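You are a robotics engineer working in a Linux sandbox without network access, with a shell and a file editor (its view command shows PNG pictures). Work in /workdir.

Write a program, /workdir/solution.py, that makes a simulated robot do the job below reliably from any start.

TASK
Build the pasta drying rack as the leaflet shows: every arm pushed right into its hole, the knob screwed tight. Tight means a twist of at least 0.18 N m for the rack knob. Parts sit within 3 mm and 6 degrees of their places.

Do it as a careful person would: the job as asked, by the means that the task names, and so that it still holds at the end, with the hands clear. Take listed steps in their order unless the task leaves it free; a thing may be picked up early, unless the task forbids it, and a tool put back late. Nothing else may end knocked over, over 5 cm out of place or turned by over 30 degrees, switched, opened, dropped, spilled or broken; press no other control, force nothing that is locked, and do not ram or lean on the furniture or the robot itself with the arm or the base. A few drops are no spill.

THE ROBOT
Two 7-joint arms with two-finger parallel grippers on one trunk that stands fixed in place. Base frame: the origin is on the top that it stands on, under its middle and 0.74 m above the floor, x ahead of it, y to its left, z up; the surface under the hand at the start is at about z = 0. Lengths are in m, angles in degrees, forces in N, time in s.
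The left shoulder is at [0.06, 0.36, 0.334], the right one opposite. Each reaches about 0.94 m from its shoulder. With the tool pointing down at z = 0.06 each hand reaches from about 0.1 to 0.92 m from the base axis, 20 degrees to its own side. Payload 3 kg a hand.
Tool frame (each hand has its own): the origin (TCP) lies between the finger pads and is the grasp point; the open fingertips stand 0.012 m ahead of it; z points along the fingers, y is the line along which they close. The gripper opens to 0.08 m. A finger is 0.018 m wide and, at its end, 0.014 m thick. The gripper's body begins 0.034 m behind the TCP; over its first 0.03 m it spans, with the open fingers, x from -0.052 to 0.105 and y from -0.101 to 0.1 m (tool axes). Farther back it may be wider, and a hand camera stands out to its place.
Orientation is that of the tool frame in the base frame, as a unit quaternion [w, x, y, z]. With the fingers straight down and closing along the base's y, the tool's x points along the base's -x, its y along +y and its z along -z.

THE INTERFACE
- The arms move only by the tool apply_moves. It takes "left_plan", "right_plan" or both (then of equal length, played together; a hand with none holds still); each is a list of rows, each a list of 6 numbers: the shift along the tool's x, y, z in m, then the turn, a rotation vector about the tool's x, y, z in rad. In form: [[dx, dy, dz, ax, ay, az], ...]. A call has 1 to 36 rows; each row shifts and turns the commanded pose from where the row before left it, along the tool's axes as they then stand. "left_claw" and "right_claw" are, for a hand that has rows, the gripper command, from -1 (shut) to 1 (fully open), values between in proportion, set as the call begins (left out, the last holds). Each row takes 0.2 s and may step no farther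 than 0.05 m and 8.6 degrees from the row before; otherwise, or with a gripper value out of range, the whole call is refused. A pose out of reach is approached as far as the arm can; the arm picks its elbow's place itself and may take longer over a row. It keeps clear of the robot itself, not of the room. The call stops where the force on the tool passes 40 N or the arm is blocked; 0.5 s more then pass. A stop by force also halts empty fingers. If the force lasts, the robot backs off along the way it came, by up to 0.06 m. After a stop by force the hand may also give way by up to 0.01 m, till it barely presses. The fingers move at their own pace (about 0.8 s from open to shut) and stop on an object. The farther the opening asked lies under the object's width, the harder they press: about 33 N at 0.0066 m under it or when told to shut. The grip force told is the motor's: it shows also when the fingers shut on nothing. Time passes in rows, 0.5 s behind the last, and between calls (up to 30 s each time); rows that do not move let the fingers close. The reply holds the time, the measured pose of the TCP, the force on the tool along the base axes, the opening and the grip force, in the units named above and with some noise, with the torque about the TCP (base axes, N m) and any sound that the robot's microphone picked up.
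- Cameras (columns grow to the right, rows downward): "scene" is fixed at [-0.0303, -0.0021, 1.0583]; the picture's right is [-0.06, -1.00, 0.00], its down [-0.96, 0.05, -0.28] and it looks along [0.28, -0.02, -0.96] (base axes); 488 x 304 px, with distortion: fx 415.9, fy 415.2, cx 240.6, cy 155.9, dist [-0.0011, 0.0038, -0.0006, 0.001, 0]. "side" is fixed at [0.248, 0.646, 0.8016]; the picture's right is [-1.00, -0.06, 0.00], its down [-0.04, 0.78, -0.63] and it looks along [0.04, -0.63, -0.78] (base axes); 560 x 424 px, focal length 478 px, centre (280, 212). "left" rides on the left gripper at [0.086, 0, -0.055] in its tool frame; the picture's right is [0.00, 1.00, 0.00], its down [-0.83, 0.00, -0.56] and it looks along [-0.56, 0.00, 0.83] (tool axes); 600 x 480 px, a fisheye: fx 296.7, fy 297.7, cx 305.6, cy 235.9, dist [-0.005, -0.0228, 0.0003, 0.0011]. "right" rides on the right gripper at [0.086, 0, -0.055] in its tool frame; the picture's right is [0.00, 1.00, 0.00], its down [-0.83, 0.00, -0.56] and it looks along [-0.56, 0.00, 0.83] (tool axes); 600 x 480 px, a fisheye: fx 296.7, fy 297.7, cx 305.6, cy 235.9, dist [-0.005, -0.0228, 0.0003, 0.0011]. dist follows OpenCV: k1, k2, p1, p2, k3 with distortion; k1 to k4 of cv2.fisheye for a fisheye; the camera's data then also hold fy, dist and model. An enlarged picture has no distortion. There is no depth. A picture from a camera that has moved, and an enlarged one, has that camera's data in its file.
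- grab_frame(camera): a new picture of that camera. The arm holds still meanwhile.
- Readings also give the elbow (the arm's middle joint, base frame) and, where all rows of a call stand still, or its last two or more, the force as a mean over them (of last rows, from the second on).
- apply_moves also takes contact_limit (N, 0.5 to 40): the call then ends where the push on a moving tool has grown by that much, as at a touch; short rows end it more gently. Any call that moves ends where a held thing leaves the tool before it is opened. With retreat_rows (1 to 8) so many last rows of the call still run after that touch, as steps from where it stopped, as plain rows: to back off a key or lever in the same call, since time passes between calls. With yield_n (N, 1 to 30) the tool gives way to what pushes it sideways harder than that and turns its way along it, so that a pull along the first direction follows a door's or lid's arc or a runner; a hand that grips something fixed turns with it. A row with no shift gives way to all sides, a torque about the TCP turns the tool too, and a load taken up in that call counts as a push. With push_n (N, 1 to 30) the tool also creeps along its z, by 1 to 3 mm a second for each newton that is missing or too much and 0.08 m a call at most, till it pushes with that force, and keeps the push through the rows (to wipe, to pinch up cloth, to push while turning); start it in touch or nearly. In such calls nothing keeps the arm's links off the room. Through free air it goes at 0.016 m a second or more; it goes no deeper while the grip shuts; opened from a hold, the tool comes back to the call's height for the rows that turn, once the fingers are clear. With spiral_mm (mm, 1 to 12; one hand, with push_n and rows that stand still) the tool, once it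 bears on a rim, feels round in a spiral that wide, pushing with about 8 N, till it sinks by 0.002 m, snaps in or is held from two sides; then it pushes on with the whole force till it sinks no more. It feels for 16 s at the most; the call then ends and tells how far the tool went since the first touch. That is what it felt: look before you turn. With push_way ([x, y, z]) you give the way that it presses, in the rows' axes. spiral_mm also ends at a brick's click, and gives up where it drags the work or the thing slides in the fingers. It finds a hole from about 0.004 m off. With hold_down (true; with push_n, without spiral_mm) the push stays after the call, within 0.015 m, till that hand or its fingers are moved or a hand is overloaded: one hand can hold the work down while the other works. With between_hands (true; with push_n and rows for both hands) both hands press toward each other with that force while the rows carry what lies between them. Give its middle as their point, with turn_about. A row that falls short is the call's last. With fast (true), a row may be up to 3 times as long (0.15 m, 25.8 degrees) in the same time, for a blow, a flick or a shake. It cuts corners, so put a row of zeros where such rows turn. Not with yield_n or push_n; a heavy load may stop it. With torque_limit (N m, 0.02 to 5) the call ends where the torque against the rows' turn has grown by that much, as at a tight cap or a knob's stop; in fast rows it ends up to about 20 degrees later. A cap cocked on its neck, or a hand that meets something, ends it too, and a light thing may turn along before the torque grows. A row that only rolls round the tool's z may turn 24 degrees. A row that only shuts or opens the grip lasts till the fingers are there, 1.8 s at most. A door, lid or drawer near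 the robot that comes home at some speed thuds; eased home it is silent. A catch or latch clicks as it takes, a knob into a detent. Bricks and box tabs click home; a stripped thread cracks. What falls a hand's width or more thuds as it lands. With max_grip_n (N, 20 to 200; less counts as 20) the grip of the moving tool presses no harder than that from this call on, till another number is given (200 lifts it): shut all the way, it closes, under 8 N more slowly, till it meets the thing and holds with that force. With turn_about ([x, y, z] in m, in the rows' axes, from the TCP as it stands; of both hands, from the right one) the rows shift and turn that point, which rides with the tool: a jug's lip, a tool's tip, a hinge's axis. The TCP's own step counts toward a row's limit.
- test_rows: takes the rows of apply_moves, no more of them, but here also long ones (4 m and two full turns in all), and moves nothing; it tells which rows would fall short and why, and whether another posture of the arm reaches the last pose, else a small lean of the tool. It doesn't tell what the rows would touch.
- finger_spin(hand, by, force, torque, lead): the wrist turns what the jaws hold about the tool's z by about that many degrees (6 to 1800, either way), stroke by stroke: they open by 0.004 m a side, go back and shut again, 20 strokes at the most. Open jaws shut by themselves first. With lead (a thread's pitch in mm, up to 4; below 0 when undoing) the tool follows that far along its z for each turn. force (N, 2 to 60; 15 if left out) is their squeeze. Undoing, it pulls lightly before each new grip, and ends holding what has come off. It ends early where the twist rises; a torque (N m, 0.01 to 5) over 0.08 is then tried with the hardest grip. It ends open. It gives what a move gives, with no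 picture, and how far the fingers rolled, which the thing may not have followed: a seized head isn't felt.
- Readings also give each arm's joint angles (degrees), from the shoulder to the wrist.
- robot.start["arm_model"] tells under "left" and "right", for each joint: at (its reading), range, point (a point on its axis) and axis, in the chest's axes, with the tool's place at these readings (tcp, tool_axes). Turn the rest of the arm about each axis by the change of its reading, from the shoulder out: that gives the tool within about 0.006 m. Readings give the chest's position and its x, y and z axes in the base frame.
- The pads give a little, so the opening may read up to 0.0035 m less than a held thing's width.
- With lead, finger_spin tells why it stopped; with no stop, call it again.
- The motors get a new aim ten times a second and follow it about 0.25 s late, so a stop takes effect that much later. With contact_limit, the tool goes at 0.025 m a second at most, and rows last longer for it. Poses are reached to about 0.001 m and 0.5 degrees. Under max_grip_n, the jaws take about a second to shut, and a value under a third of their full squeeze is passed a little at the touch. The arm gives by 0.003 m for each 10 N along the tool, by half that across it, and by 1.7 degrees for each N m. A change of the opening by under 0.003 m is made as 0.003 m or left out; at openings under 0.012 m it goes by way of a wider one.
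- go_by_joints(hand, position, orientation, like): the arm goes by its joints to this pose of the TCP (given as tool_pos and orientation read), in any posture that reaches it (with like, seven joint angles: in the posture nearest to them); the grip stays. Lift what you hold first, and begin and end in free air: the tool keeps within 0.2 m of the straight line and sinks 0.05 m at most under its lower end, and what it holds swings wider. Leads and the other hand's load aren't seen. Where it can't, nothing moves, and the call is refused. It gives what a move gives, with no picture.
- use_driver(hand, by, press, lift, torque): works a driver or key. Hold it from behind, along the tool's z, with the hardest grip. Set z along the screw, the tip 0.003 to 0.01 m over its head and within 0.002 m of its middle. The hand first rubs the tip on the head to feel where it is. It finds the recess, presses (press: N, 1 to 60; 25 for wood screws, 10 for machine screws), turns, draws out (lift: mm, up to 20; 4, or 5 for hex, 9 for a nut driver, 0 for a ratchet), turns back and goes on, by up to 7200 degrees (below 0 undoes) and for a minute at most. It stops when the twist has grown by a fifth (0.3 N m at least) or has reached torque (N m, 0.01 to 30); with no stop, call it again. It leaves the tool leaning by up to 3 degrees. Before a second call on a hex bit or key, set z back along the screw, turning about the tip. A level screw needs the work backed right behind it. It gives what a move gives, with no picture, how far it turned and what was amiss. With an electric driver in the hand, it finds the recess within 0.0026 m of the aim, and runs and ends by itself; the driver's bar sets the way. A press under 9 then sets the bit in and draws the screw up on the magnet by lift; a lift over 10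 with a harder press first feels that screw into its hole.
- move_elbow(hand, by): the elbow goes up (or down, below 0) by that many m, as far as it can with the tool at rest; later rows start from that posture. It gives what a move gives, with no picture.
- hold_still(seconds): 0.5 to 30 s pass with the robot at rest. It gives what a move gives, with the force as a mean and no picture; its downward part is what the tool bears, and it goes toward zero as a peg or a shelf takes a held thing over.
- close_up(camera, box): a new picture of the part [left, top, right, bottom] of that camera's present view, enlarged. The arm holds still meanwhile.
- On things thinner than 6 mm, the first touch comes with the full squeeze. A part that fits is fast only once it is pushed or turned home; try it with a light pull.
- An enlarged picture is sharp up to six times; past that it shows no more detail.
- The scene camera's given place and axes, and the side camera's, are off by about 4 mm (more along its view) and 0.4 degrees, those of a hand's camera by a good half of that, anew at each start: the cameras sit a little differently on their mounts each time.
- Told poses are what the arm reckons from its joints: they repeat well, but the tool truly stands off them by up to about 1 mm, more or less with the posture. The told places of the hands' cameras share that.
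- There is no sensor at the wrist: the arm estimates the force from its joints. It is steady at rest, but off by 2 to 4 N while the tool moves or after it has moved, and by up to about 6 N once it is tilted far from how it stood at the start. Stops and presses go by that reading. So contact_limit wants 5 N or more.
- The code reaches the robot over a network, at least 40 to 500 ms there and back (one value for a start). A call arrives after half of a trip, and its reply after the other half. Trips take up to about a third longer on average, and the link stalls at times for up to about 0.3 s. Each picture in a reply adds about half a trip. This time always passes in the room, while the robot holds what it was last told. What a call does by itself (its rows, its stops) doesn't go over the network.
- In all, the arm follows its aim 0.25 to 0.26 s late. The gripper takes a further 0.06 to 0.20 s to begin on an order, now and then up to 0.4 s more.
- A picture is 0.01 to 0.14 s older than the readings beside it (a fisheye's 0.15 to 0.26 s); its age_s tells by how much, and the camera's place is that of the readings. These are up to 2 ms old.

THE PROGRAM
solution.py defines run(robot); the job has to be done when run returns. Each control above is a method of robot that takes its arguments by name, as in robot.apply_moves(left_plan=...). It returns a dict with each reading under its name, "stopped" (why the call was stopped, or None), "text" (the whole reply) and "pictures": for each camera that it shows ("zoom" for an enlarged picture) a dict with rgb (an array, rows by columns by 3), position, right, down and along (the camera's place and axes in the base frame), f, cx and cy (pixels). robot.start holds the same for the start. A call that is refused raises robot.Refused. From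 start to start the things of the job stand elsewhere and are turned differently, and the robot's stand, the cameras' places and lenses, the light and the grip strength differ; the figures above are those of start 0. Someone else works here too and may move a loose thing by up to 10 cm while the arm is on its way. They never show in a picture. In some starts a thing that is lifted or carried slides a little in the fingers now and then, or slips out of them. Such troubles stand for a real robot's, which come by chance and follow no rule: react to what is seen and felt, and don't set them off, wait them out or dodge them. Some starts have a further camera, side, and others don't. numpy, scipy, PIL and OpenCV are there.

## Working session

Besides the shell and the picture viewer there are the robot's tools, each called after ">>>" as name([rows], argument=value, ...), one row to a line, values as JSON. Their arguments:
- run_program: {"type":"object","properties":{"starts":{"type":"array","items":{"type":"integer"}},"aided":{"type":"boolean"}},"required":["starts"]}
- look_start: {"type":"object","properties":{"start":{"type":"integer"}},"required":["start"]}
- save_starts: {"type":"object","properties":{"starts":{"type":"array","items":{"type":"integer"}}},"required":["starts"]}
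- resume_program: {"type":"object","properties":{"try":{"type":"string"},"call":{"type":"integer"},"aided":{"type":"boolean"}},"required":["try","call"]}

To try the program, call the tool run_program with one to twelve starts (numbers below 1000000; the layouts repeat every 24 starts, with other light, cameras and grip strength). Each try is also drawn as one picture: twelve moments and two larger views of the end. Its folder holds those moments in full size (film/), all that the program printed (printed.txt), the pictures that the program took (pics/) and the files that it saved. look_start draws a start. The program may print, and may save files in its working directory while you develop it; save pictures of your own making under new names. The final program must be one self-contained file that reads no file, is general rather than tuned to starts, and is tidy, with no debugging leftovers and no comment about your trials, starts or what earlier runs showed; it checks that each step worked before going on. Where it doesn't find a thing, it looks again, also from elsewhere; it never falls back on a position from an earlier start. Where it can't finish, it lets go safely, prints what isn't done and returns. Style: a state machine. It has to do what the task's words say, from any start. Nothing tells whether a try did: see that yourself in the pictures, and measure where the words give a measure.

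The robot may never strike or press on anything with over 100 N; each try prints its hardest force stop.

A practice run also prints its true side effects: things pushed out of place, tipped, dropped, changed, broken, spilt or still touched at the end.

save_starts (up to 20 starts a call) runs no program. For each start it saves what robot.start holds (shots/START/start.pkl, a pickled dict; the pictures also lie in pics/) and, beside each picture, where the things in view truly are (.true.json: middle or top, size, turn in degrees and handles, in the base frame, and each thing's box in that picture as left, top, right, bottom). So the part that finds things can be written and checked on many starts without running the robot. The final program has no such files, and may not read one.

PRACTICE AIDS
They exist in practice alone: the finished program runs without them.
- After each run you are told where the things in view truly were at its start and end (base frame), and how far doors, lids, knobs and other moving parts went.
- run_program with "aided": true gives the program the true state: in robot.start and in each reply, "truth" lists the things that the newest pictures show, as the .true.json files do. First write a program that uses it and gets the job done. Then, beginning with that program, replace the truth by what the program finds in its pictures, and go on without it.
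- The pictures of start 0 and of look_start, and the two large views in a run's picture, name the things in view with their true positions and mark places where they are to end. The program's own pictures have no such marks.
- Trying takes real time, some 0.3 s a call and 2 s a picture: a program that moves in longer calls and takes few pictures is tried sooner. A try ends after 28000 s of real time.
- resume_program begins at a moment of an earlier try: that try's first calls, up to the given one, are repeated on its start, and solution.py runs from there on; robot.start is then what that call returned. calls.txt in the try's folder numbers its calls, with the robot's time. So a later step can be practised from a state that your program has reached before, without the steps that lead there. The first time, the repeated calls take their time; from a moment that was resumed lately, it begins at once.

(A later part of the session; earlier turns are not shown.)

```bash
cd /workdir && cat src/52_plan.py src/54_bench.py
```

```text
# ---------------------------------------------------------------- planning approaches


class Way:
    """An approach at a fixed orientation: the tool passes the leads (offsets from the goal) and ends at the goal.

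    Fine holds the spheres of the fingers and their load, which may pass closer to things than the hand's body.
    """

    def __init__(self, goal, leads, fine, cost=0.0, grip=None):
        self.goal, self.leads, self.fine, self.cost, self.grip = goal, leads, fine, cost, grip

    def poses(self):
        return [self.goal.shifted(lead) for lead in self.leads]

    def points(self):
        """Places of the tool from the goal outward."""
        corners = [np.zeros(3)] + self.leads[::-1]
        steps = [np.linspace(a, b, 4)[1:] for a, b in zip(corners, corners[1:])]
        return self.goal.p + np.vstack([corners[0]] + steps)


class Reach:
    """A way that a hand can go, with its posture at the way's beginning; the score tells how easily."""

    def __init__(self, hand, way, posture, score):
        self.hand, self.way, self.posture, self.score = hand, way, posture, score


def best(reaches):
    return max(filter(None, reaches), key=lambda reach: reach.score, default=None)


def ease(gap):
    """The worth of a gap to the obstacles: 1 when it is ample, and below 0 when it is a last resort."""
    return np.interp(gap, (LEAST_GAP, 0.008, 0.03), (-0.6, 0.27, 1))


def plan(hand, space, ways, costs, rng, posture):
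    """The best of the ways for the arm of this space, if it can go any, near the given posture."""
    R, points, cost = np.array([way.goal.R for way in ways]), np.array([way.points() for way in ways]), np.array(costs)

    def gap(solids, spheres):
        centres = points[:, :, None] + np.einsum("nij,nkj->nki", R, spheres[..., :3])[:, None]
        return (solids.distance(centres) - spheres[:, None, :, 3]).min((1, 2))

    arm = space.arm
    body, fine = np.array([arm.hand] * len(ways)), np.array([way.fine for way in ways])
    gaps = np.min([gap(space.obstacles, body), 5 * gap(space.obstacles, fine) + 0.01,
                   guarded(gap(space.other + arm.foot, np.hstack([body, fine])))], axis=0)
    hope = ease(gaps) - cost
    order = [k for k in np.argsort(-hope, kind="stable") if gaps[k] > LEAST_GAP]
    found = None
    for first in range(0, len(order), 16):
        batch = np.repeat(order[first:first + 16], 12 if len(order) > 4 else 40)
        seeds = arm.seeds(points[batch, 0], rng)
        for _ in range(3):
            if found and found.score > hope[order[first]] - 0.15:
                return found
            paths, reached = arm.follow(R[batch], points[batch], seeds)
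            if not reached.any():
                break
            batch, paths = batch[reached], paths[reached]
            links = space.clearance(paths[:, ::3].reshape(-1, 7)).reshape(len(batch), -1).min(1)
            clear, detour = np.minimum(gaps[batch], links), np.linalg.norm(paths[:, -1] - posture, axis=1)
            score = ease(clear) - cost[batch] - arm.strain(paths).max(1) - 0.03 * detour
            k = np.argmax(np.where(clear > LEAST_GAP, score, -np.inf))
            if clear[k] > LEAST_GAP:
                found = best([found, Reach(hand, ways[batch[k]], paths[k, -1], score[k])])
            parents = np.repeat(np.argsort(-score)[:8], 8)
            batch, seeds = batch[parents], paths[parents, 0] + rng.normal(size=(len(parents), 7)) * 0.3
    return found


def load_spheres(kind, grip):
    """Spheres round the fingers, a little open, and round the part that they hold."""
    return np.vstack([finger_spheres(kind.opening), Part(kind, grip).spheres()])


def end_grip(kind, spin, lean):
    """Where a round part sits in the tool when it is taken from its top, the tool leaning from its axis."""
    return pointing_down(kind.grip_height * UP, spin, lean).inverse()


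def side_grip(shift, lean):
    """Where an arm sits in the tool, its z toward the camera, when it is taken that far along it from its middle."""
    return Pose(-shift * np.array([1, 0, 0]) + 0.004 * UP, axes(heading(0), -UP)).turned((0, lean, 0), 0.004 * UP)


def grasp(part, grip, cost=0.0):
    """The way to take a part with this grip."""
    goal = part.pose * grip.inverse()
    return Way(goal, [-0.075 * goal.z], finger_spheres(part.kind.opening), cost, grip)


def round_grasps(part, leans, shortfalls=(0,)):
    """Ways to take a round part from its top; a leaning tool may stop short and take it with the fingertips."""
    return [grasp(part, end_grip(part.kind, spin, lean).shifted(short * UP), 0.7 * abs(lean) + 40 * short)
            for lean in leans for short in shortfalls if not short or lean < -0.5
            for spin in np.arange(24) * np.pi / 12]


def fallen_grasps(part):
    """Ways to take a part that is on its side or its head, by its flanks or ends; best so that it can be stood up."""
    kind, ways = part.kind, []
    facings = bearing(part.pose.z) + np.arange(24) * np.pi / 12
    for facing, lean in product(facings, np.radians([30, 20, 0, -20, -35, -50, -60])):
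        tool, pose = pointing_down(part.pose.p, facing, lean), part.pose
        if abs(wrap(between(tool.y, pose.z), np.pi / 2)) > 0.3:
            continue
        tool = tool.squared(tool.y, pose.z)
        if kind is SPACER and tool.z @ pose.z > 0:
            pose = pose.turned(np.pi * pose.x)
        tool = tool.shifted(np.interp(tool.z @ pose.z, (-0.3, 0, 0.3), (kind.grip_height, 0, -0.004)) * pose.z)
        quarters, miss = best_rest(Part(kind, tool.inverse() * pose))
        for short in (0, 0.004, 0.008):
            grip = tool.shifted(-short * tool.z).inverse() * pose
            ways.append(grasp(Part(kind, pose), grip, 2 * quarters + 2 * miss + 0.3 * abs(lean) + 40 * short))
    return ways


def arm_grasps(part, grips):
    """Ways to take a lying arm, from either end, with each (grip, cost); off the ground, with the fingertips."""
    shallower = 0.0035 * (part.pose.p[2] < 0.019) * UP
    return [grasp(Part(ARM, Pose(part.pose.p, axes(end * part.pose.z, UP))), grip.shifted(shallower), cost)
            for end in (-1, 1) for grip, cost in grips]


def arm_grips(shifts, leans):
    """Grips with their costs; the camera can't see the tip of an arm that leans below 0, so that costs more."""
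    return [(side_grip(shift, np.radians(lean)), 8 * abs(shift) + max(0.012 * lean, -0.02 * lean))
            for shift in shifts for lean in leans]


ARM_GRIPS = arm_grips((0, -0.018, 0.018), (0, -20, 20))
AWKWARD_ARM_GRIPS = arm_grips((0, -0.03, 0.03, -0.055, 0.055), (0, 20, -20, -35, -50))


def rollings(part, side):
    """Ways to go down round a lying arm, roll it to this side between the open fingers, and go up again."""
    aside, up = 0.036 * side, 0.075 * UP
    return [Way(way.goal.shifted(aside + up), [-aside, -aside - up, -up], way.fine, way.cost)
            for way in arm_grasps(part, arm_grips((0, -0.018, 0.018), (0,)))]


def carryings(rack, site):
    """Ways to take the stand by the bare top of its post; they lead to the site and back, so that is in reach too."""
    height = max(POST.grip_height, rack.stack_top(rack.height) + 0.0135)
    ways = [grasp(Part(POST, rack.pose), pointing_down(height * UP, spin, lean).inverse(), abs(lean))
            for spin, lean in product(np.arange(4) * np.pi / 2, np.radians([0, -20, 20, -35]))]
    for way in ways:
        way.leads += [np.zeros(3), site.p - rack.pose.p]
    return ways


def best_rest(held):
    """The fewest quarter turns off its foot at which a held part can be put down, and by what angle it misses that."""
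    tilts = [Part(held.kind, pointing_down(np.zeros(3), 0, lean) * held.pose).tilt
             for lean in np.radians(np.arange(-50, 31, 10))]
    quarters = 1 if held.kind is ARM else max(0, np.ceil((min(tilts) - TOPPLE) / (np.pi / 2)))
    return quarters, np.abs(np.array(tilts) - quarters * np.pi / 2).min()


def settings(held, spot):
    """Ways to put the held part down on a spot: on its foot if its grip allows, and an arm on its side."""
    wanted, ways = best_rest(held)[0] * np.pi / 2, []
    spheres = load_spheres(held.kind, held.pose)
    for lean in np.radians(np.arange(-60, 31, 5)):
        tool = pointing_down(spot, 0, lean)
        miss = abs(Part(held.kind, tool * held.pose).tilt - wanted)
        if miss < TOPPLE:
            lowest = (tool(spheres[:, :3])[:, 2] - spheres[:, 3]).min()
            tool = tool.shifted((0.005 - lowest) * UP - flat(tool.R @ held.pose.p))
            goals = [tool.turned(spin * UP, spot) for spin in np.arange(12) * np.pi / 6]
            ways += [Way(goal, [-0.075 * goal.z], finger_spheres(held.kind.opening), 3 * miss) for goal in goals]
    return ways


def sight(goal, target, seen_at):
    """The lead from which the target is seen at this place in the tool frame."""
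    return target - goal(seen_at)


def insertions(rack, hole, grips):
    """Ways to bring an arm in front of its hole; they begin above and aside, where the hub is in view."""
    seat, ways = rack.arm(hole), []
    for grip, cost in grips:
        goal = seat * grip.inverse()
        before = (HOLE_DEPTH + 0.004) * seat.z
        for side in (-1, 1):
            leads = [sight(goal, rack.seat(hole[0]).p, (-0.108, side * 0.06, 0.134)), before + 0.04 * UP, before]
            ways.append(Way(goal, leads, load_spheres(ARM, grip), cost, grip))
    return ways


def pushings(arm):
    """Ways to push an arm to this pose, with the side of the shut fingers on its end."""
    ways = []
    for lean in np.radians([0, 20, 40]):
        for side in (0, np.pi):
            goal = pointing_down(arm(ARM.half * UP), bearing(-arm.z) + side, lean * np.cos(side))
            goal = goal * Pose((0.009 * np.cos(side), 0, -0.005 - 0.007 * lean))
            before = (HOLE_DEPTH + 0.002) * arm.z
            ways.append(Way(goal, [before - 0.06 * goal.z, before], finger_spheres(0), lean / 2))
    return ways


def threadings(rack, grip):
    """Ways to lower the next part of the stack onto the post, as far as the hand can go with it."""
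    kind, seat, ways = STACK[rack.height], rack.seat(rack.height), []
    for spin in np.arange(0, 2 * np.pi, np.pi / (2 if kind in HUBS else 12)):
        goal = seat.turned(spin * UP) * grip.inverse()
        goal = goal.shifted(max(0, STUD_TOP - 0.03 - goal.p[2]) * UP)
        above = (STUD_TOP + 0.005 + kind.half - (goal * grip).p[2]) * UP
        view = sight(goal, rack.pose(POST_TOP * UP), 0.09 * UP)
        ways.append(Way(goal, [view, above], finger_spheres(kind.opening), 0.0, grip))
    return ways


def overlooks(spot, solids, rng):
    """Ways to hold the camera well above a spot, looking down at it past the solids."""
    ways, round_about = [], spot + np.vstack([ring(0.05, 0, 6)[0], ring(0.12, 0, 12)[0]])
    for facing in np.arange(8) * np.pi / 4:
        for back in (-0.12, 0.0, 0.12):
            goal = pointing_down(spot + 0.37 * UP + (0.05 - back) * heading(facing), facing, 2.3 * back - 0.5)
            hidden = solids.blocks(round_about, goal((0.086, 0, -0.055))).mean()
            ways.append(Way(goal, [], finger_spheres(0.08), 2 * abs(back) + 2 * hidden + rng.uniform(0, 0.2)))
    return ways


def stand_views(rack, facings, shifts=np.zeros((1, 3))):
    """Ways to hold the hand over the post or so far off it, its camera turned to one of the facings, best the first."""
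    return [Way(pointing_down(rack.pose.p + SAFE_HEIGHT * UP + shift, facing), [], finger_spheres(0.08),
                abs(wrap(facing - facings[0])) / 2 + 5 * np.linalg.norm(shift))
            for facing in facings for shift in shifts]


def arm_views(rack, holes, aside):
    """Ways to look down on the arms of these holes, best from outside them or so far aside from there."""
    middle = np.mean([rack.arm(hole).p for hole in holes], axis=0)
    inward = bearing(rack.pose.p - middle) + aside
    return [Way(pointing_down(flat(middle) + SAFE_HEIGHT * UP, inward + turn), [], finger_spheres(0.08), abs(turn) / 2)
            for turn in np.radians([0, -30, 30, -60, 60, -90, 90])]
# ---------------------------------------------------------------- what is on the table


class Bench:
    """What is known of the table: the room, the rack, the loose parts, and where the ground is bare."""

    PITCH = 0.004

    def __init__(self, room):
        self.room, self.rack, self.parts = room, Rack(None), []
        self.grid = level_grid((0.08, room.right), (room.front, room.left), self.PITCH, 0.004)
        self.bare = np.zeros(self.grid.shape[:2], bool)

    def solids(self, rack=None, leave_out=None, bare=False):
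        """Everything in the way, but for one loose part or one place on the rack."""
        return self.room.solids + (rack or self.rack).solids(bare, leave_out) + self.clutter(leave_out)

    def clutter(self, leave_out=None):
        return sum((part.solids() for part in self.parts if part is not leave_out), Obstacles())

    def loose(self, kind):
        """The loose parts of a kind, the nearest to the rack first."""
        parts = [part for part in self.parts if part.kind is kind]
        return sorted(parts, key=lambda part: np.linalg.norm(part.pose.p - self.rack.pose.p))

    def missing(self):
        """The kinds of part of which fewer are known than the rack still needs."""
        return [kind for kind, count in Counter(self.rack.needs()).items() if len(self.loose(kind)) < count]

    def note(self, part):
        """Takes a found part in, unless a better one is known at its place."""
        rivals = [other for other in self.parts if part.overlaps(other)]
        if all(other.quality < part.quality for other in rivals):
            self.parts = [other for other in self.parts if other not in rivals] + [part]

    def doubt(self, spot):
        """Lets any new find take the place of the parts round a spot, as they may have been knocked."""
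        for part in self.parts:
            if np.linalg.norm(flat(part.pose.p - spot)) < 0.12:
                part.quality = 0.0

    def note_ground(self, picture):
        """Marks where the picture shows an even colour, and so neither a thing nor the edge of a mat."""
        seen = picture.shows(self.grid.reshape(-1, 3)).reshape(self.bare.shape)
        seen = cv2.erode(seen.astype(np.uint8), np.ones((5, 5))) > 0
        tone = warmth(sample(smooth(picture.rgb.astype(np.float32), 2), picture.project(self.grid)))
        even = cv2.morphologyEx(tone, cv2.MORPH_GRADIENT, np.ones((3, 3))) < 0.2
        self.bare[seen] = even[seen]

    def free_spots(self, radius, vacated=Obstacles()):
        """Places with bare ground this far round them; the ground under a thing that will be moved counts as bare."""
        free = self.bare | (vacated.distance(self.grid) < 0.012)
        _, marks, sizes, _ = cv2.connectedComponentsWithStats((~free).astype(np.uint8))
        specks = sizes[marks, cv2.CC_STAT_AREA] < 60
        free = (free | specks) & self.room.holds(self.grid)
        for part in self.parts:
            free &= part.solids().distance(self.grid * (1, 1, 0) + part.pose.p[2] * UP) > 0.005
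        room = cv2.distanceTransform(np.pad(free, 1).astype(np.uint8), cv2.DIST_L2, 5)[1:-1, 1:-1] * self.PITCH
        return self.grid[::4, ::4][room[::4, ::4] > radius] * (1, 1, 0)

    def lookouts(self):
        """Places over which to look, so that all the table is seen."""
        spots = level_grid((0.1, self.room.right + 0.15), (self.room.front - 0.1, self.room.left), 0.19, 0.02)
        return list(spots.reshape(-1, 3))
```

```bash
cd /workdir && cat src/60_worker.py
```

```text
# ---------------------------------------------------------------- moving

PARKED = np.radians([-22, -72, 0, 144, 0, 110, -22])
HEADROOM = Obstacles(planes=[(UP, 0.05)])


class Worker:
    """Moves one hand at a time among the things on the bench."""

    def __init__(self, body, bench):
        self.body, self.bench = body, bench
        self.rng = np.random.default_rng(0)
        self.hand = HANDS[0]
        self.held = None  # the part in that hand, with its pose in the tool frame
        self.exits = []  # the poses that lead from a tight place back to free air
        self.reach, self.snags = None, []  # the last reach, and those that ended in a setback

    @property
    def tool(self):
        return self.body.pose(self.hand)

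    @property
    def force(self):
        return self.body.force(self.hand)

    def other_arm(self, hand, parked):
        other = other_hand(hand)
        posture = PARKED if parked else self.body.joints(other)
        centres, radii = self.body.arms[other].spheres(posture, finger_spheres(0.08))
        return Obstacles(rods=[(c, c, r) for c, r in zip(centres[0], radii)])

    def plan(self, hand, ways, solids):
        """The best of the ways for a hand; those that have failed before count as hard."""
        posture = self.body.joints(hand) if hand == self.hand else PARKED
        snags = [snag.way.goal for snag in self.snags if snag.hand == hand]
        costs = [way.cost + 0.6 * sum(np.dot(way.goal.gap(snag), (100, 3)) < 1 for snag in snags) for way in ways]
        space = Space(self.body.arms[hand], solids, self.other_arm(hand, True))
        return ways and plan(hand, space, ways, costs, self.rng, posture)

    def plan_either(self, ways, solids):
        """Plans for the hand that is at work, and for the other as well if that one is free to rest and has it hard."""
        reach = self.plan(self.hand, ways, solids)
        if self.held or (reach and reach.score > 0.5):
            return reach
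        return best([reach, self.plan(other_hand(self.hand), ways, solids)])

    def shun(self):
        self.snags += filter(None, [self.reach])
        self.reach = None

    def travel(self, reach, opening=None):
        """Takes the hand to the beginning of its way, with the other arm parked."""
        if not reach:
            raise Setback("out of reach")
        self.leave()
        self.reach = reach
        self.park(other_hand(reach.hand))
        self.hand = reach.hand
        beginning = (reach.way.poses() + [reach.way.goal])[0]
        self._route(self.hand, reach.posture, beginning)
        self.move(beginning, settle=2, opening=opening)

    def hover(self, spot):
        """Takes a camera over a spot of the table, and tells whether that could be done."""
        bench = self.bench
        standing = sum((arm.foot for arm in self.body.arms.values()), POLE + bench.rack.solids())
        near_table = bench.room.holds(spot + ring(0.08, 0, 8)[0]).any()
        reach = near_table and self.plan_either(overlooks(spot, standing, self.rng), bench.solids())
        if reach:
            self.travel(reach)
        return bool(reach)

    def leave(self, **options):
        """Goes back to free air."""
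        exits, self.exits = self.exits, []
        for pose in exits:
            self.body.glide(self.hand, pose, settle=2 * (pose is exits[-1]), **options)
        self.check()

    def park(self, hand):
        if np.abs(self.body.joints(hand) - PARKED).max() > 0.2:
            self._route(hand, PARKED, self.body.arms[hand].forward(PARKED))

    def stand_back(self):
        self.leave()
        self.park(other_hand(self.hand))
        self.park(self.hand)

    def _route(self, hand, goal, pose):
        arm, here = self.body.arms[hand], self.body.joints(hand)
        riding = finger_spheres(self.body.opening(hand))
        if self.held and hand == self.hand:
            riding = np.vstack([riding, self.held.spheres()])
        space = Space(arm, self.bench.solids() + HEADROOM, self.other_arm(hand, False), riding)
        route = next(filter(None, (space.route(here, goal, self.rng, gap) for gap in (0.02, 0.01, LEAST_GAP))), None)
        if route is None:
            raise Setback("no free path")
        for corner in route:
            count = int(np.abs((corner - here) / [1, 1, 1, 1, 1.5, 1.5, 2.6]).max()) + 1
            for q in np.linspace(here, corner, count + 1)[1:]:
                self._swing(hand, here, q, pose if np.allclose(q, goal) else arm.forward(q))
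                here = q

    def _swing(self, hand, start, end, pose, halvings=2):
        """Goes by the joints; what the robot refuses is tried in halves, and at last in a straight line."""
        try:
            self.check(self.body.swing(hand, end, pose))
        except self.body.robot.Refused:
            if not halvings:
                return self.check(self.body.glide(hand, pose))
            middle = (start + end) / 2
            self._swing(hand, start, middle, self.body.arms[hand].forward(middle), halvings - 1)
            self._swing(hand, middle, end, pose, halvings - 1)

    def check(self, stopped=None):
        """Raises if the held part is gone or the move was stopped."""
        if self.held and not self.grips(self.held):
            name, self.held = self.held.kind.name, None
            raise Mishap(f"the {name} slipped out", self.tool.p)
        if stopped:
            raise Mishap(stopped)

    def grips(self, held):
        """Whether the fingers stand as far apart as this part is wide between them."""
        width = 2 * (held.kind.half if abs(held.pose.z[1]) > 0.7 else held.kind.radius)
        return -0.0055 < self.body.opening(self.hand) - width < 0.003

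    def move(self, pose, **options):
        """Goes straight through free air."""
        for _ in range(2):
            self.check(self.body.glide(self.hand, pose, **options))
            distance, angle = self.tool.gap(pose)
            if distance < 0.003 and angle < 0.04:
                return
        raise Setback("the arm fell short")

    def aim(self, pose):
        """Goes to a pose as exactly as the arm can."""
        self.move(pose, settle=1)
        if self.tool.gap(pose)[0] > 0.0005:
            self.move(pose, settle=1)

    def feel(self, pose, limit=7):
        """Goes slowly toward a pose till it touches something, stops pressing, and tells how much way is left."""
        way = unit(pose.p - self.tool.p)
        stopped = self.body.glide(self.hand, pose, pace=0.003, contact_limit=limit)
        left = float((pose.p - self.tool.p) @ way)
        if left > 0.001 and not stopped:
            self.body.nudge(self.hand, [-left * way])
        self.check()
        return left

    def grope(self, way):
        """Presses lightly along the way and circles ever wider; tells whether the held part dropped in."""
        start, across = self.tool.p, axes(way, self.tool.y)
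        self.body.nudge(self.hand, [0.0025 * way])
        for radius in (0.001, 0.0015, 0.002, 0.0025):
            circle = ring(radius, 0, 12)[0] @ across.T
            self.check(self.body.nudge(self.hand, [*circle, circle[0], np.zeros(3)]))
            if (self.tool.p - start) @ way > 0.0015:
                return True
        self.body.nudge(self.hand, [-0.0025 * way])
        return False

    def work_in(self, goal):
        """Feels its way to a pose, past the rims that the held part catches on; tells whether it got there."""
        way = unit(goal.p - self.tool.p)
        for _ in range(4):
            if self.feel(goal) < 0.0025:
                return True
            if not self.grope(way):
                return False
            goal = self.tool.shifted(((goal.p - self.tool.p) @ way) * way)
        return False

    def wriggle(self, aside, ahead):
        """Steps aside and goes ahead in a narrow helix, so that a tip that grazes a rim slips past it."""
        circles = np.tile(ring(0.0006, 0, 7)[0], (2, 1)) @ axes(ahead, self.tool.y).T
        helix = circles + np.linspace(0, 1, len(circles))[:, None] * ahead
        self.check(self.body.nudge(self.hand, aside + np.array([np.zeros(3), *helix, ahead, ahead])))

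    def press(self, goal, way):
        """Goes slowly to a pose, and on along the way in tiny steps till something pushes back."""
        free = self.force
        self.move(goal.shifted(-0.0005 * way), pace=0.003, settle=2)
        for _ in range(5):
            if (free - self.force) @ way > 3.5:
                break
            self.check(self.body.nudge(self.hand, [0.0007 * way] * 2))

    def take(self, part, way):
        """Goes down round a part with the grip of this way, and shuts the fingers on it."""
        kind, goal = part.kind, part.pose * way.grip.inverse()
        self.exits = [goal.shifted(way.leads[0])]
        self.move(goal.shifted(-0.035 * goal.z))
        if all(self.feel(goal) > 0.0035 for _ in range(2)):
            raise Setback(f"the hand met something at the {kind.name}", part.pose.p)
        self.body.jaws(self.hand, 0.0)
        held = Part(kind, self.tool.inverse() * part.pose)
        if not self.grips(held):
            self.body.jaws(self.hand, kind.opening)
            raise Setback(f"the fingers missed the {kind.name}", part.pose.p)
        self.held = held

    def rake(self, way):
        """Goes down till a finger lands on something, sideways just over that, and up again."""
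        above, down, aside = way.poses()
        self.exits = [above]
        self.move(down.shifted(0.035 * UP))
        self.feel(down)
        self.body.nudge(self.hand, [0.001 * UP] * 2)
        self.feel(self.tool.shifted(aside.p - down.p))
        self.exits = [self.tool.shifted(above.p - down.p)]
        self.leave(pace=0.015)

    def carry(self, goal):
        """Lifts what is held just clear of the table, puts it down with the tool at this pose, and lets go."""
        for pose, pace in ((self.tool.shifted(0.012 * UP), 0.004), (goal.shifted(0.012 * UP), 0.004), (goal, 0.002)):
            stopped = self.body.glide(self.hand, pose, pace=pace, settle=2 * (pose is goal))
            if stopped or not self.grips(self.held):
                break
        self.exits = [self.tool.shifted(0.1 * UP)]
        self.release()
        self.check(stopped)

    def release(self):
        self.body.jaws(self.hand, self.held.kind.opening)
        self.held = None

    def spin(self, degrees):
        """Screws the knob on by so much, ending with open fingers; tells whether it stood the full twist."""
        stopped = self.body.spin(self.hand, degrees)
        self.held, self.exits = None, [self.tool.shifted(0.07 * UP)]
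        return "torque asked for" in (stopped or "")

    def look(self, points=None):
        return self.body.look(self.hand, points)
```

```bash
cd /workdir && cat src/90_job.py
```

```text
# ---------------------------------------------------------------- the job

# Where a hole is tried for, upward and sideways from where it is seen.
TRIAL_OFFSETS = 0.0025 * np.array([(0, 0, 0), (0, 0, 0), (1, 0, 0), (-1, 0, 0), (0, 1, 0), (0, -1, 0)])


class State(Enum):
    SURVEY = auto()
    FIND_STAND = auto()
    CALIBRATE = auto()
    SEARCH = auto()
    MOVE_STAND = auto()
    CHOOSE = auto()
    PICK = auto()
    ROLL = auto()
    SET_DOWN = auto()
    THREAD = auto()
    INSERT = auto()
    PUSH = auto()
    SCREW = auto()
    TIGHTEN = auto()
    INSPECT = auto()
    RECOVER = auto()
    FINISH = auto()
    END = auto()


class Job:
    """The state machine: each state is the method of its name, which returns the next state."""

    def __init__(self, robot):
        self.body, self.state = Body(robot), State.SURVEY
        self.bench = self.worker = self.gauge = self.chooser = self.errand = self.trouble = self.clue = None
        self.calibrated = self.sited = False
        self.inspected = True
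        self.setbacks, self.choices, self.rolls = Counter(), Counter(), Counter()  # by stage
        self.pushes = Counter()  # by hole
        self.fallen = Counter()  # the kinds of part that may lie anyhow, and how often they have been missed

    @property
    def stage(self):
        """The number of parts that the rack still lacks."""
        return len(self.bench.rack.needs())

    def run(self):
        while self.state is not State.END:
            try:
                self.state = getattr(self, self.state.name.lower())()
            except (Setback, self.body.robot.Refused) as trouble:
                self.trouble, self.state = trouble, State.RECOVER

    def survey(self):
        """Lifts both hands over the table and sees where its edges, the walls and the leaflet are."""
        body = self.body
        for hand, side in zip(HANDS, (1, -1)):
            here = body.pose(hand)
            body.glide(hand, here.shifted(max(0, SAFE_HEIGHT - here.p[2]) * UP))
            body.glide(hand, pointing_down((0.38, 0.36 * side, 0.42), 0), settle=2)
        pictures = [body.look(hand) for hand in HANDS]
        self.bench = Bench(Room(pictures))
        for picture in pictures:
            self.bench.note_ground(picture)
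        self.worker = Worker(body, self.bench)
        self.gauge, self.chooser = Gauge(self.worker), Chooser(self.worker)
        return State.FIND_STAND

    def find_stand(self):
        """Seeks the stand's base with the cameras as they are, and then from over one place after another."""
        worker, rack = self.worker, self.bench.rack
        rack.pose, self.calibrated, self.sited = None, False, False
        overheads = (worker.hand for spot in self.bench.lookouts() if worker.hover(spot))
        for camera in chain(HANDS, ["scene"], overheads):
            rack.pose = self.gauge.spot_stand(camera)
            if rack.pose:
                return State.CHOOSE
        raise StandLost("the stand is not to be seen")

    def calibrate(self):
        """Looks at the stand from three sides with each hand, to correct its camera and see how the post is turned."""
        worker, rack, fits = self.worker, self.bench.rack, []
        for hand in HANDS:
            toward = bearing(rack.pose.p - self.body.arms[hand].shoulder)
            nearer = np.outer((0, -0.06, -0.12, -0.2), heading(toward))
            for turn in np.radians([-60, 0, 60]):
                views = stand_views(rack, toward + turn + np.radians([0, -20, 20, -40, 40]), nearer)
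                worker.travel(worker.plan(hand, views, self.bench.solids()))
                fits.append(self.gauge.fit_stand(ROUND_STAND, (0.007, 0.007, 0.005, 0.005, 0.005, 0)))
            self.body.correction[hand] *= mount_error(fits[-3:])
        self.gauge.stand_bearing(fits)
        self.gauge.stand()
        self.calibrated = True
        return State.CHOOSE

    def search(self):
        """Looks over the table, from the clue outward, till no part is missing."""
        bench, clue = self.bench, self.clue
        spots, self.clue = bench.lookouts(), None
        if clue is None:
            clue = bench.rack.pose.p
        else:
            bench.doubt(clue)
            self.look_over(flat(clue))
        spot = clue
        while spots and bench.missing():
            distances = [np.linalg.norm(other - clue) + np.linalg.norm(other - spot) / 2 for other in spots]
            spot = spots.pop(np.argmin(distances))
            self.look_over(spot)
        if bench.missing():
            self.fallen.update(bench.missing())
            raise Setback(f"no {bench.missing()[0].name} is to be found")
        return State.CHOOSE

    def look_over(self, spot):
        """Notes the parts and the bare ground round a spot."""
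        worker, bench = self.worker, self.bench
        if worker.hover(spot):
            picture = worker.look(spot + ring(0.2, 0, 16)[0])
            picture.blockers += POLE + bench.rack.solids()
            bench.note_ground(picture)
            for part in find_parts(picture, bench.room, USUAL_RESTS):
                if part.kind not in self.fallen:
                    bench.note(part)
            for kind in self.fallen.keys() & bench.missing():
                least = max(0.78 - 0.08 * self.fallen[kind], 0.55)
                confirmed = [self.gauge.close_look(part, least) for part in find_fallen(picture, bench, kind)[:4]]
                for part in sorted(filter(None, confirmed), key=lambda part: -part.quality):
                    if kind in bench.missing():
                        bench.note(part)

    def move_stand(self):
        """Lifts the stand by its post to a place near by, if the hands couldn't reach round it where it is."""
        worker, rack = self.worker, self.bench.rack
        site = self.chooser.better_site()
        if reach := site and worker.plan_either(carryings(rack, site), self.bench.solids(bare=True)):
            worker.travel(reach, POST.opening)
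            try:
                worker.take(Part(POST, self.gauge.stand()), reach.way)
                worker.carry(site * reach.way.grip.inverse())
            except Setback as trouble:
                raise StandLost(str(trouble)) from trouble
            rack.pose = Pose(flat(worker.tool.p), site.R)
            worker.leave()
            self.gauge.stand()
        for part in self.bench.parts:
            part.handy = False
        self.sited = True
        return State.CHOOSE

    def choose(self):
        """Sees to what is not known or not right yet, and then picks the next step of the leaflet."""
        bench, rack = self.bench, self.bench.rack
        self.choices[self.stage] += 1
        for wanted, state in ((self.choices[self.stage] > 6 * PATIENCE, State.FINISH),
                              (rack.pose is None, State.FIND_STAND),
                              (self.worker.held, State.SET_DOWN),
                              (not self.calibrated, State.CALIBRATE),
                              (not self.inspected, State.INSPECT),
                              (any(self.pushes[hole] < 3 for hole in rack.proud), State.PUSH),
                              (self.clue is not None or bench.missing(), State.SEARCH),
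                              (not self.sited, State.MOVE_STAND),
                              (not rack.needs(), State.FINISH if rack.tight else State.TIGHTEN)):
            if wanted:
                return state
        self.errand = self.chooser.next_errand()
        if not self.errand:
            nearest = bench.loose(ARM if rack.open_holes() else STACK[rack.height])[0]
            bench.parts.remove(nearest)
            self.sited = False
            raise Setback(f"the next {nearest.kind.name} can't be reached", nearest.pose.p)
        return State.PICK

    def pick(self):
        """Looks at the part once more from close by, takes it and lifts it."""
        worker, part, way = self.worker, self.errand.part, self.errand.reach.way
        kind, expected = part.kind, way.goal * way.grip
        worker.travel(self.errand.reach, kind.opening)
        pose = self.gauge.lying(kind, expected)
        if not pose:
            self.bench.parts.remove(part)
            raise Setback(f"the {kind.name} is not where it was", expected.p)
        part.pose = pose
        distance, angle = expected.gap(pose)
        if distance > 0.012 or angle > 0.2:
            return State.CHOOSE
        self.bench.parts.remove(part)
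        on_table = kind is ARM and pose.p[2] < 2 * ARM.radius
        if on_table and self.rolls[self.stage] < 3 and (side := self.gauge.open_side(part)) is not None:
            if reach := worker.plan_either(rollings(part, side), self.bench.solids()):
                self.errand.reach = reach
                return State.ROLL
        worker.take(part, way)
        worker.leave(pace=0.015)
        self.gauge.grip()
        return self.errand.then

    def roll(self):
        """Rolls an arm that lies against a mat's edge onto the open table, where it is then sought anew."""
        self.rolls[self.stage] += 1
        self.clue = self.errand.part.pose.p
        self.worker.travel(self.errand.reach, ARM.opening)
        self.worker.rake(self.errand.reach.way)
        return State.CHOOSE

    def set_down(self):
        """Puts the held part on a bare spot, as nearly upright as its grip allows, and sees how it comes to rest."""
        worker, kind = self.worker, self.worker.held.kind
        reach = self.chooser.setting_down(worker.hand, worker.held)
        worker.travel(reach)
        goal = reach.way.goal
        worker.exits = reach.way.poses()
        worker.move(goal.shifted(0.018 * UP))
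        worker.feel(goal.shifted(-0.012 * UP))
        left = worker.tool * worker.held.pose
        worker.release()
        worker.leave()
        if pose := self.gauge.lying(kind, left.squared(left.z, UP)):
            self.bench.note(Part(kind, pose, 0.0, handy=True))
        else:
            self.clue = left.p
        return State.CHOOSE

    def over_post(self):
        """Brings the held part just over the stud, and returns its way down."""
        worker = self.worker
        worker.travel(self.chooser.threading(worker.hand, worker.held.pose))
        self.gauge.stand()
        way = min(threadings(self.bench.rack, self.gauge.grip()), key=lambda way: worker.tool.gap(way.goal)[1])
        worker.exits = way.poses()[::-1]
        worker.aim(worker.exits[0])
        return way

    def thread(self):
        """Lowers a hub or a spacer onto the post, lets it slide to its seat and sees that it is there."""
        worker, rack = self.worker, self.bench.rack
        kind, way = worker.held.kind, self.over_post()
        if not worker.work_in(way.goal):
            raise StandLost(f"the {kind.name} doesn't go onto the post")
        worker.release()
        worker.leave()
        if not self.gauge.on_post(rack.seat(rack.height)):
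            raise Mishap(f"the {kind.name} is not on its seat", rack.pose.p)
        rack.height += 1
        return State.CHOOSE

    def insert(self):
        """Brings the held arm before its hole, pushes it in till the rack pushes back, and sees that it stays."""
        worker, gauge, rack, hole = self.worker, self.gauge, self.bench.rack, self.errand.hole
        reach = self.chooser.insertion(worker.hand, hole, [(worker.held.pose, 0)])
        worker.travel(reach)
        view, above, before = reach.way.leads
        hub = gauge.hub(hole[0])
        seat = rack.arm(hole).shifted((hub.p - rack.arm(hole).p)[2] * UP)
        worker.move((seat * worker.held.pose.inverse()).shifted(above), settle=1)
        for aside in TRIAL_OFFSETS @ seat.R.T:
            goal = seat.shifted(aside) * gauge.grip().inverse()
            worker.exits = [goal.shifted(before), goal.shifted(above)]
            worker.aim(goal.shifted(before))
            if self.enter(hole, hub, aside):
                break
            worker.move(goal.shifted(before), pace=0.002)
        else:
            raise Setback("the arm doesn't find its hole")
        worker.press(goal, -seat.z)
        worker.release()
        worker.exits = [goal.shifted(0.04 * UP), goal.shifted(view)]
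        worker.leave()
        gauge.hub(hole[0])
        if not gauge.arm(hole):
            raise Mishap("the arm is not in its hole", seat.p)
        return State.CHOOSE

    def enter(self, hole, hub, aside):
        """Puts the held arm's tip into the hole, and tells whether it went in rather than pushed the rack away."""
        worker, gauge = self.worker, self.gauge
        inward, free = -self.bench.rack.arm(hole).z, worker.force
        hub = gauge.peep(hole[0], hub)
        way = self.to_mouth(hole, hub)
        worker.wriggle(way - (way @ inward) * inward + aside, (way @ inward + 0.006) * inward)
        return (free - worker.force) @ inward < 3.5 and self.to_mouth(hole, gauge.peep(hole[0], hub)) @ inward < -0.003

    def to_mouth(self, hole, hub):
        """The way from the held arm's tip to the mouth of the hole, with its hub at this pose."""
        tip = (self.worker.tool * self.worker.held.pose)(-ARM.half * UP)
        return self.bench.rack.arm(hole, hub)((HOLE_DEPTH - ARM.half) * UP) - tip

    def push(self):
        """Pushes an arm that stands proud of its seat home, with shut fingers on its end."""
        worker, rack = self.worker, self.bench.rack
        hole = min(rack.proud, key=self.pushes.__getitem__)
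        self.pushes[hole] += 1
        self.look_at_arms([hole])
        if home := rack.proud.get(hole):
            reach = worker.plan_either(pushings(home), self.bench.solids(leave_out=hole))
            worker.travel(reach, 0.0)
            worker.exits = reach.way.poses()[::-1]
            worker.move(worker.exits[0])
            worker.press(reach.way.goal, -home.z)
            worker.move(worker.exits[0], pace=0.002)
            self.look_at_arms([hole])
        return State.CHOOSE

    def screw(self):
        """Sets the knob on the stud and gives it its first turns."""
        worker = self.worker
        way = self.over_post()
        worker.feel(way.goal, 6)
        if abs((worker.tool * worker.held.pose).p[2] - KNOB.half - STUD_TOP) > 0.004:
            raise Setback("the knob doesn't meet the stud")
        worker.spin(720)
        self.bench.rack.height += 1
        return State.TIGHTEN

    def tighten(self):
        """Turns the knob till it is down on the hub and has stood the full twist twice."""
        worker, rack, level = self.worker, self.bench.rack, len(STACK) - 1
        reach = worker.plan_either(round_grasps(Part(KNOB, rack.seat(level)), [0]), self.bench.solids(leave_out=level))
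        worker.travel(reach, KNOB.opening)
        self.gauge.hub(level - 1)
        worker.exits, stops = reach.way.poses(), 0
        for _ in range(8):
            knob = self.gauge.knob()
            if knob is None:
                rack.height -= 1
                raise Mishap("the knob is not on the stud", rack.pose.p)
            if stops >= 2 and knob.p[2] < rack.seat(level).p[2] + 0.002:
                rack.tight, self.inspected = True, False
                return State.CHOOSE
            worker.aim(Pose(knob.p + KNOB.grip_height * UP, axes(-UP, worker.tool.x)))
            stops = stops + 1 if worker.spin(1800) else 0
        raise Setback("the knob doesn't get tight")

    def inspect(self):
        """Looks at the rack from all round, and notes what is truly on it."""
        worker, gauge, rack = self.worker, self.gauge, self.bench.rack
        if rack.height < len(STACK) - 1 and not rack.open_holes():
            worker.travel(worker.plan_either(stand_views(rack, np.arange(8) * np.pi / 4), self.bench.solids()))
            gauge.stand()
            if gauge.on_post(rack.seat(rack.height)):
                rack.height += 1
            elif perched := gauge.on_post(rack.pose * Pose((POST_TOP + STACK[rack.height].half) * UP)):
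                self.bench.note(Part(STACK[rack.height], perched, handy=True))
        for number in range(4):
            self.look_at_arms([hole for hole in rack.holes(rack.height) if hole[1] == number])
        self.inspected = True
        return State.CHOOSE

    def look_at_arms(self, holes):
        """Sees from above how the arms sit in these holes; one that doesn't show is sought from either side."""
        worker, gauge, rack = self.worker, self.gauge, self.bench.rack
        for aside in (0, 0.6, -0.6):
            if holes:
                worker.travel(worker.plan_either(arm_views(rack, holes, aside), self.bench.solids()), 0.08)
                gauge.hub(rack.holes(rack.height)[-1][0])
                holes = [hole for hole in holes if not gauge.arm(hole) and hole in rack.filled]
        rack.filled -= set(holes)

    def recover(self):
        """Gets the hand clear after a setback and decides how to go on."""
        if not self.worker:
            return State.FINISH
        worker, rack, trouble = self.worker, self.bench.rack, self.trouble
        self.setbacks[self.stage] += 1
        if self.setbacks[self.stage] > PATIENCE:
            return State.FINISH
        worker.shun()
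        worker.leave()
        if getattr(trouble, "clue", None) is not None:
            self.clue = trouble.clue
        if isinstance(trouble, Mishap) and self.errand:
            self.fallen |= Counter([] if worker.held else [self.errand.part.kind])
            self.inspected &= bool(rack.pose) and np.linalg.norm(flat(worker.tool.p - rack.pose.p)) > 0.3
        if isinstance(trouble, StandLost):
            return State.FIND_STAND
        return self.errand.then if worker.held and self.setbacks[self.stage] % 2 else State.CHOOSE

    def finish(self):
        """Puts down what is still held, takes the hands clear and tells what isn't done."""
        if self.worker:
            with suppress(Setback, self.body.robot.Refused):
                if self.worker.held:
                    self.set_down()
            with suppress(Setback, self.body.robot.Refused):
                self.worker.stand_back()
        faults = self.bench.rack.faults() if self.bench else ["nothing is built"]
        print(f"Not done: {'; '.join(faults)} ({self.trouble})." if faults else "The rack is built.")
        return State.END


def run(robot):
    Job(robot).run()
```

```bash
cd /workdir && grep -n -E '^ *c?44[3-9] |c44[3-9]' runs/059_start110/moves.txt | cut -c1-400 | head -20; grep -n -E '^ *44[3-9]' runs/059_start110/calls.txt | cut -c1-500
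```

```text
320:443 756.2 apply r 2 [385.0, -211.4, 309.3] [-0.173, -0.079, 0.982, -0.016] F [-0.8, 1.5, -1.3] M [-0.34, 0.1, 0.03] w 0.0465 q [17.5, -19.7, 4.5, 140.4, 5.6, 78.9, 10.2] 
321:444 757.7 apply r 4 [416.0, -205.7, 353.5] [-0.174, -0.084, 0.981, -0.017] F [-1.5, 0.5, 0.1] M [-0.28, 0.02, -0.12] w 0.0465 q [17.0, -16.3, 4.1, 130.6, 4.8, 85.5, 9.8] 
322:446 760.5 go_by r 0 [418.8, -204.8, 470.4] [-0.167, -0.086, 0.982, -0.014] F [-1.6, 1.0, -1.6] M [-0.37, 0.03, 0.07] w 0.0465 q [16.7, -17.6, 3.9, 114.7, 4.7, 101.9, 10.4] stopped (right hand): the force on the tool passed its limit at 40 N (the readings are from after the stop); the commanded pose is now the measured one
323:447 762.2 go_by r 0 [243.5, -155.5, 370.2] [-0.307, -0.337, 0.877, -0.149] F [0.1, 0.8, -1.5] M [-0.05, 0.2, 0.2] w 0.0465 q [29.6, -23.7, 16.1, 135.4, 3.5, 107.5, -0.2] 
324:448 764.1 go_by r 0 [385.4, -211.1, 359.3] [-0.002, 0.002, 1.0, 0.001] F [0.1, 0.1, -0.1] M [-0.33, 0.16, 0.01] w 0.0465 q [22.6, -35.3, 1.7, 148.1, 1.2, 67.4, 23.7] 
325:449 765.5 apply r 3 [385.6, -211.0, 360.4] [0.003, -0.003, 1.0, -0.002] F [-0.3, -0.3, -0.8] M [-0.25, 0.11, 0.0] w 0.0465 q [22.7, -35.5, 1.8, 148.2, 0.8, 67.2, 23.5] 
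443:443 756.2 s apply_moves
444:444 757.7 s apply_moves
445:445 758.0 s close_up
446:446 760.5 s go_by_joints
447:447 762.2 s go_by_joints
448:448 764.1 s go_by_joints
449:449 765.5 s apply_moves
```

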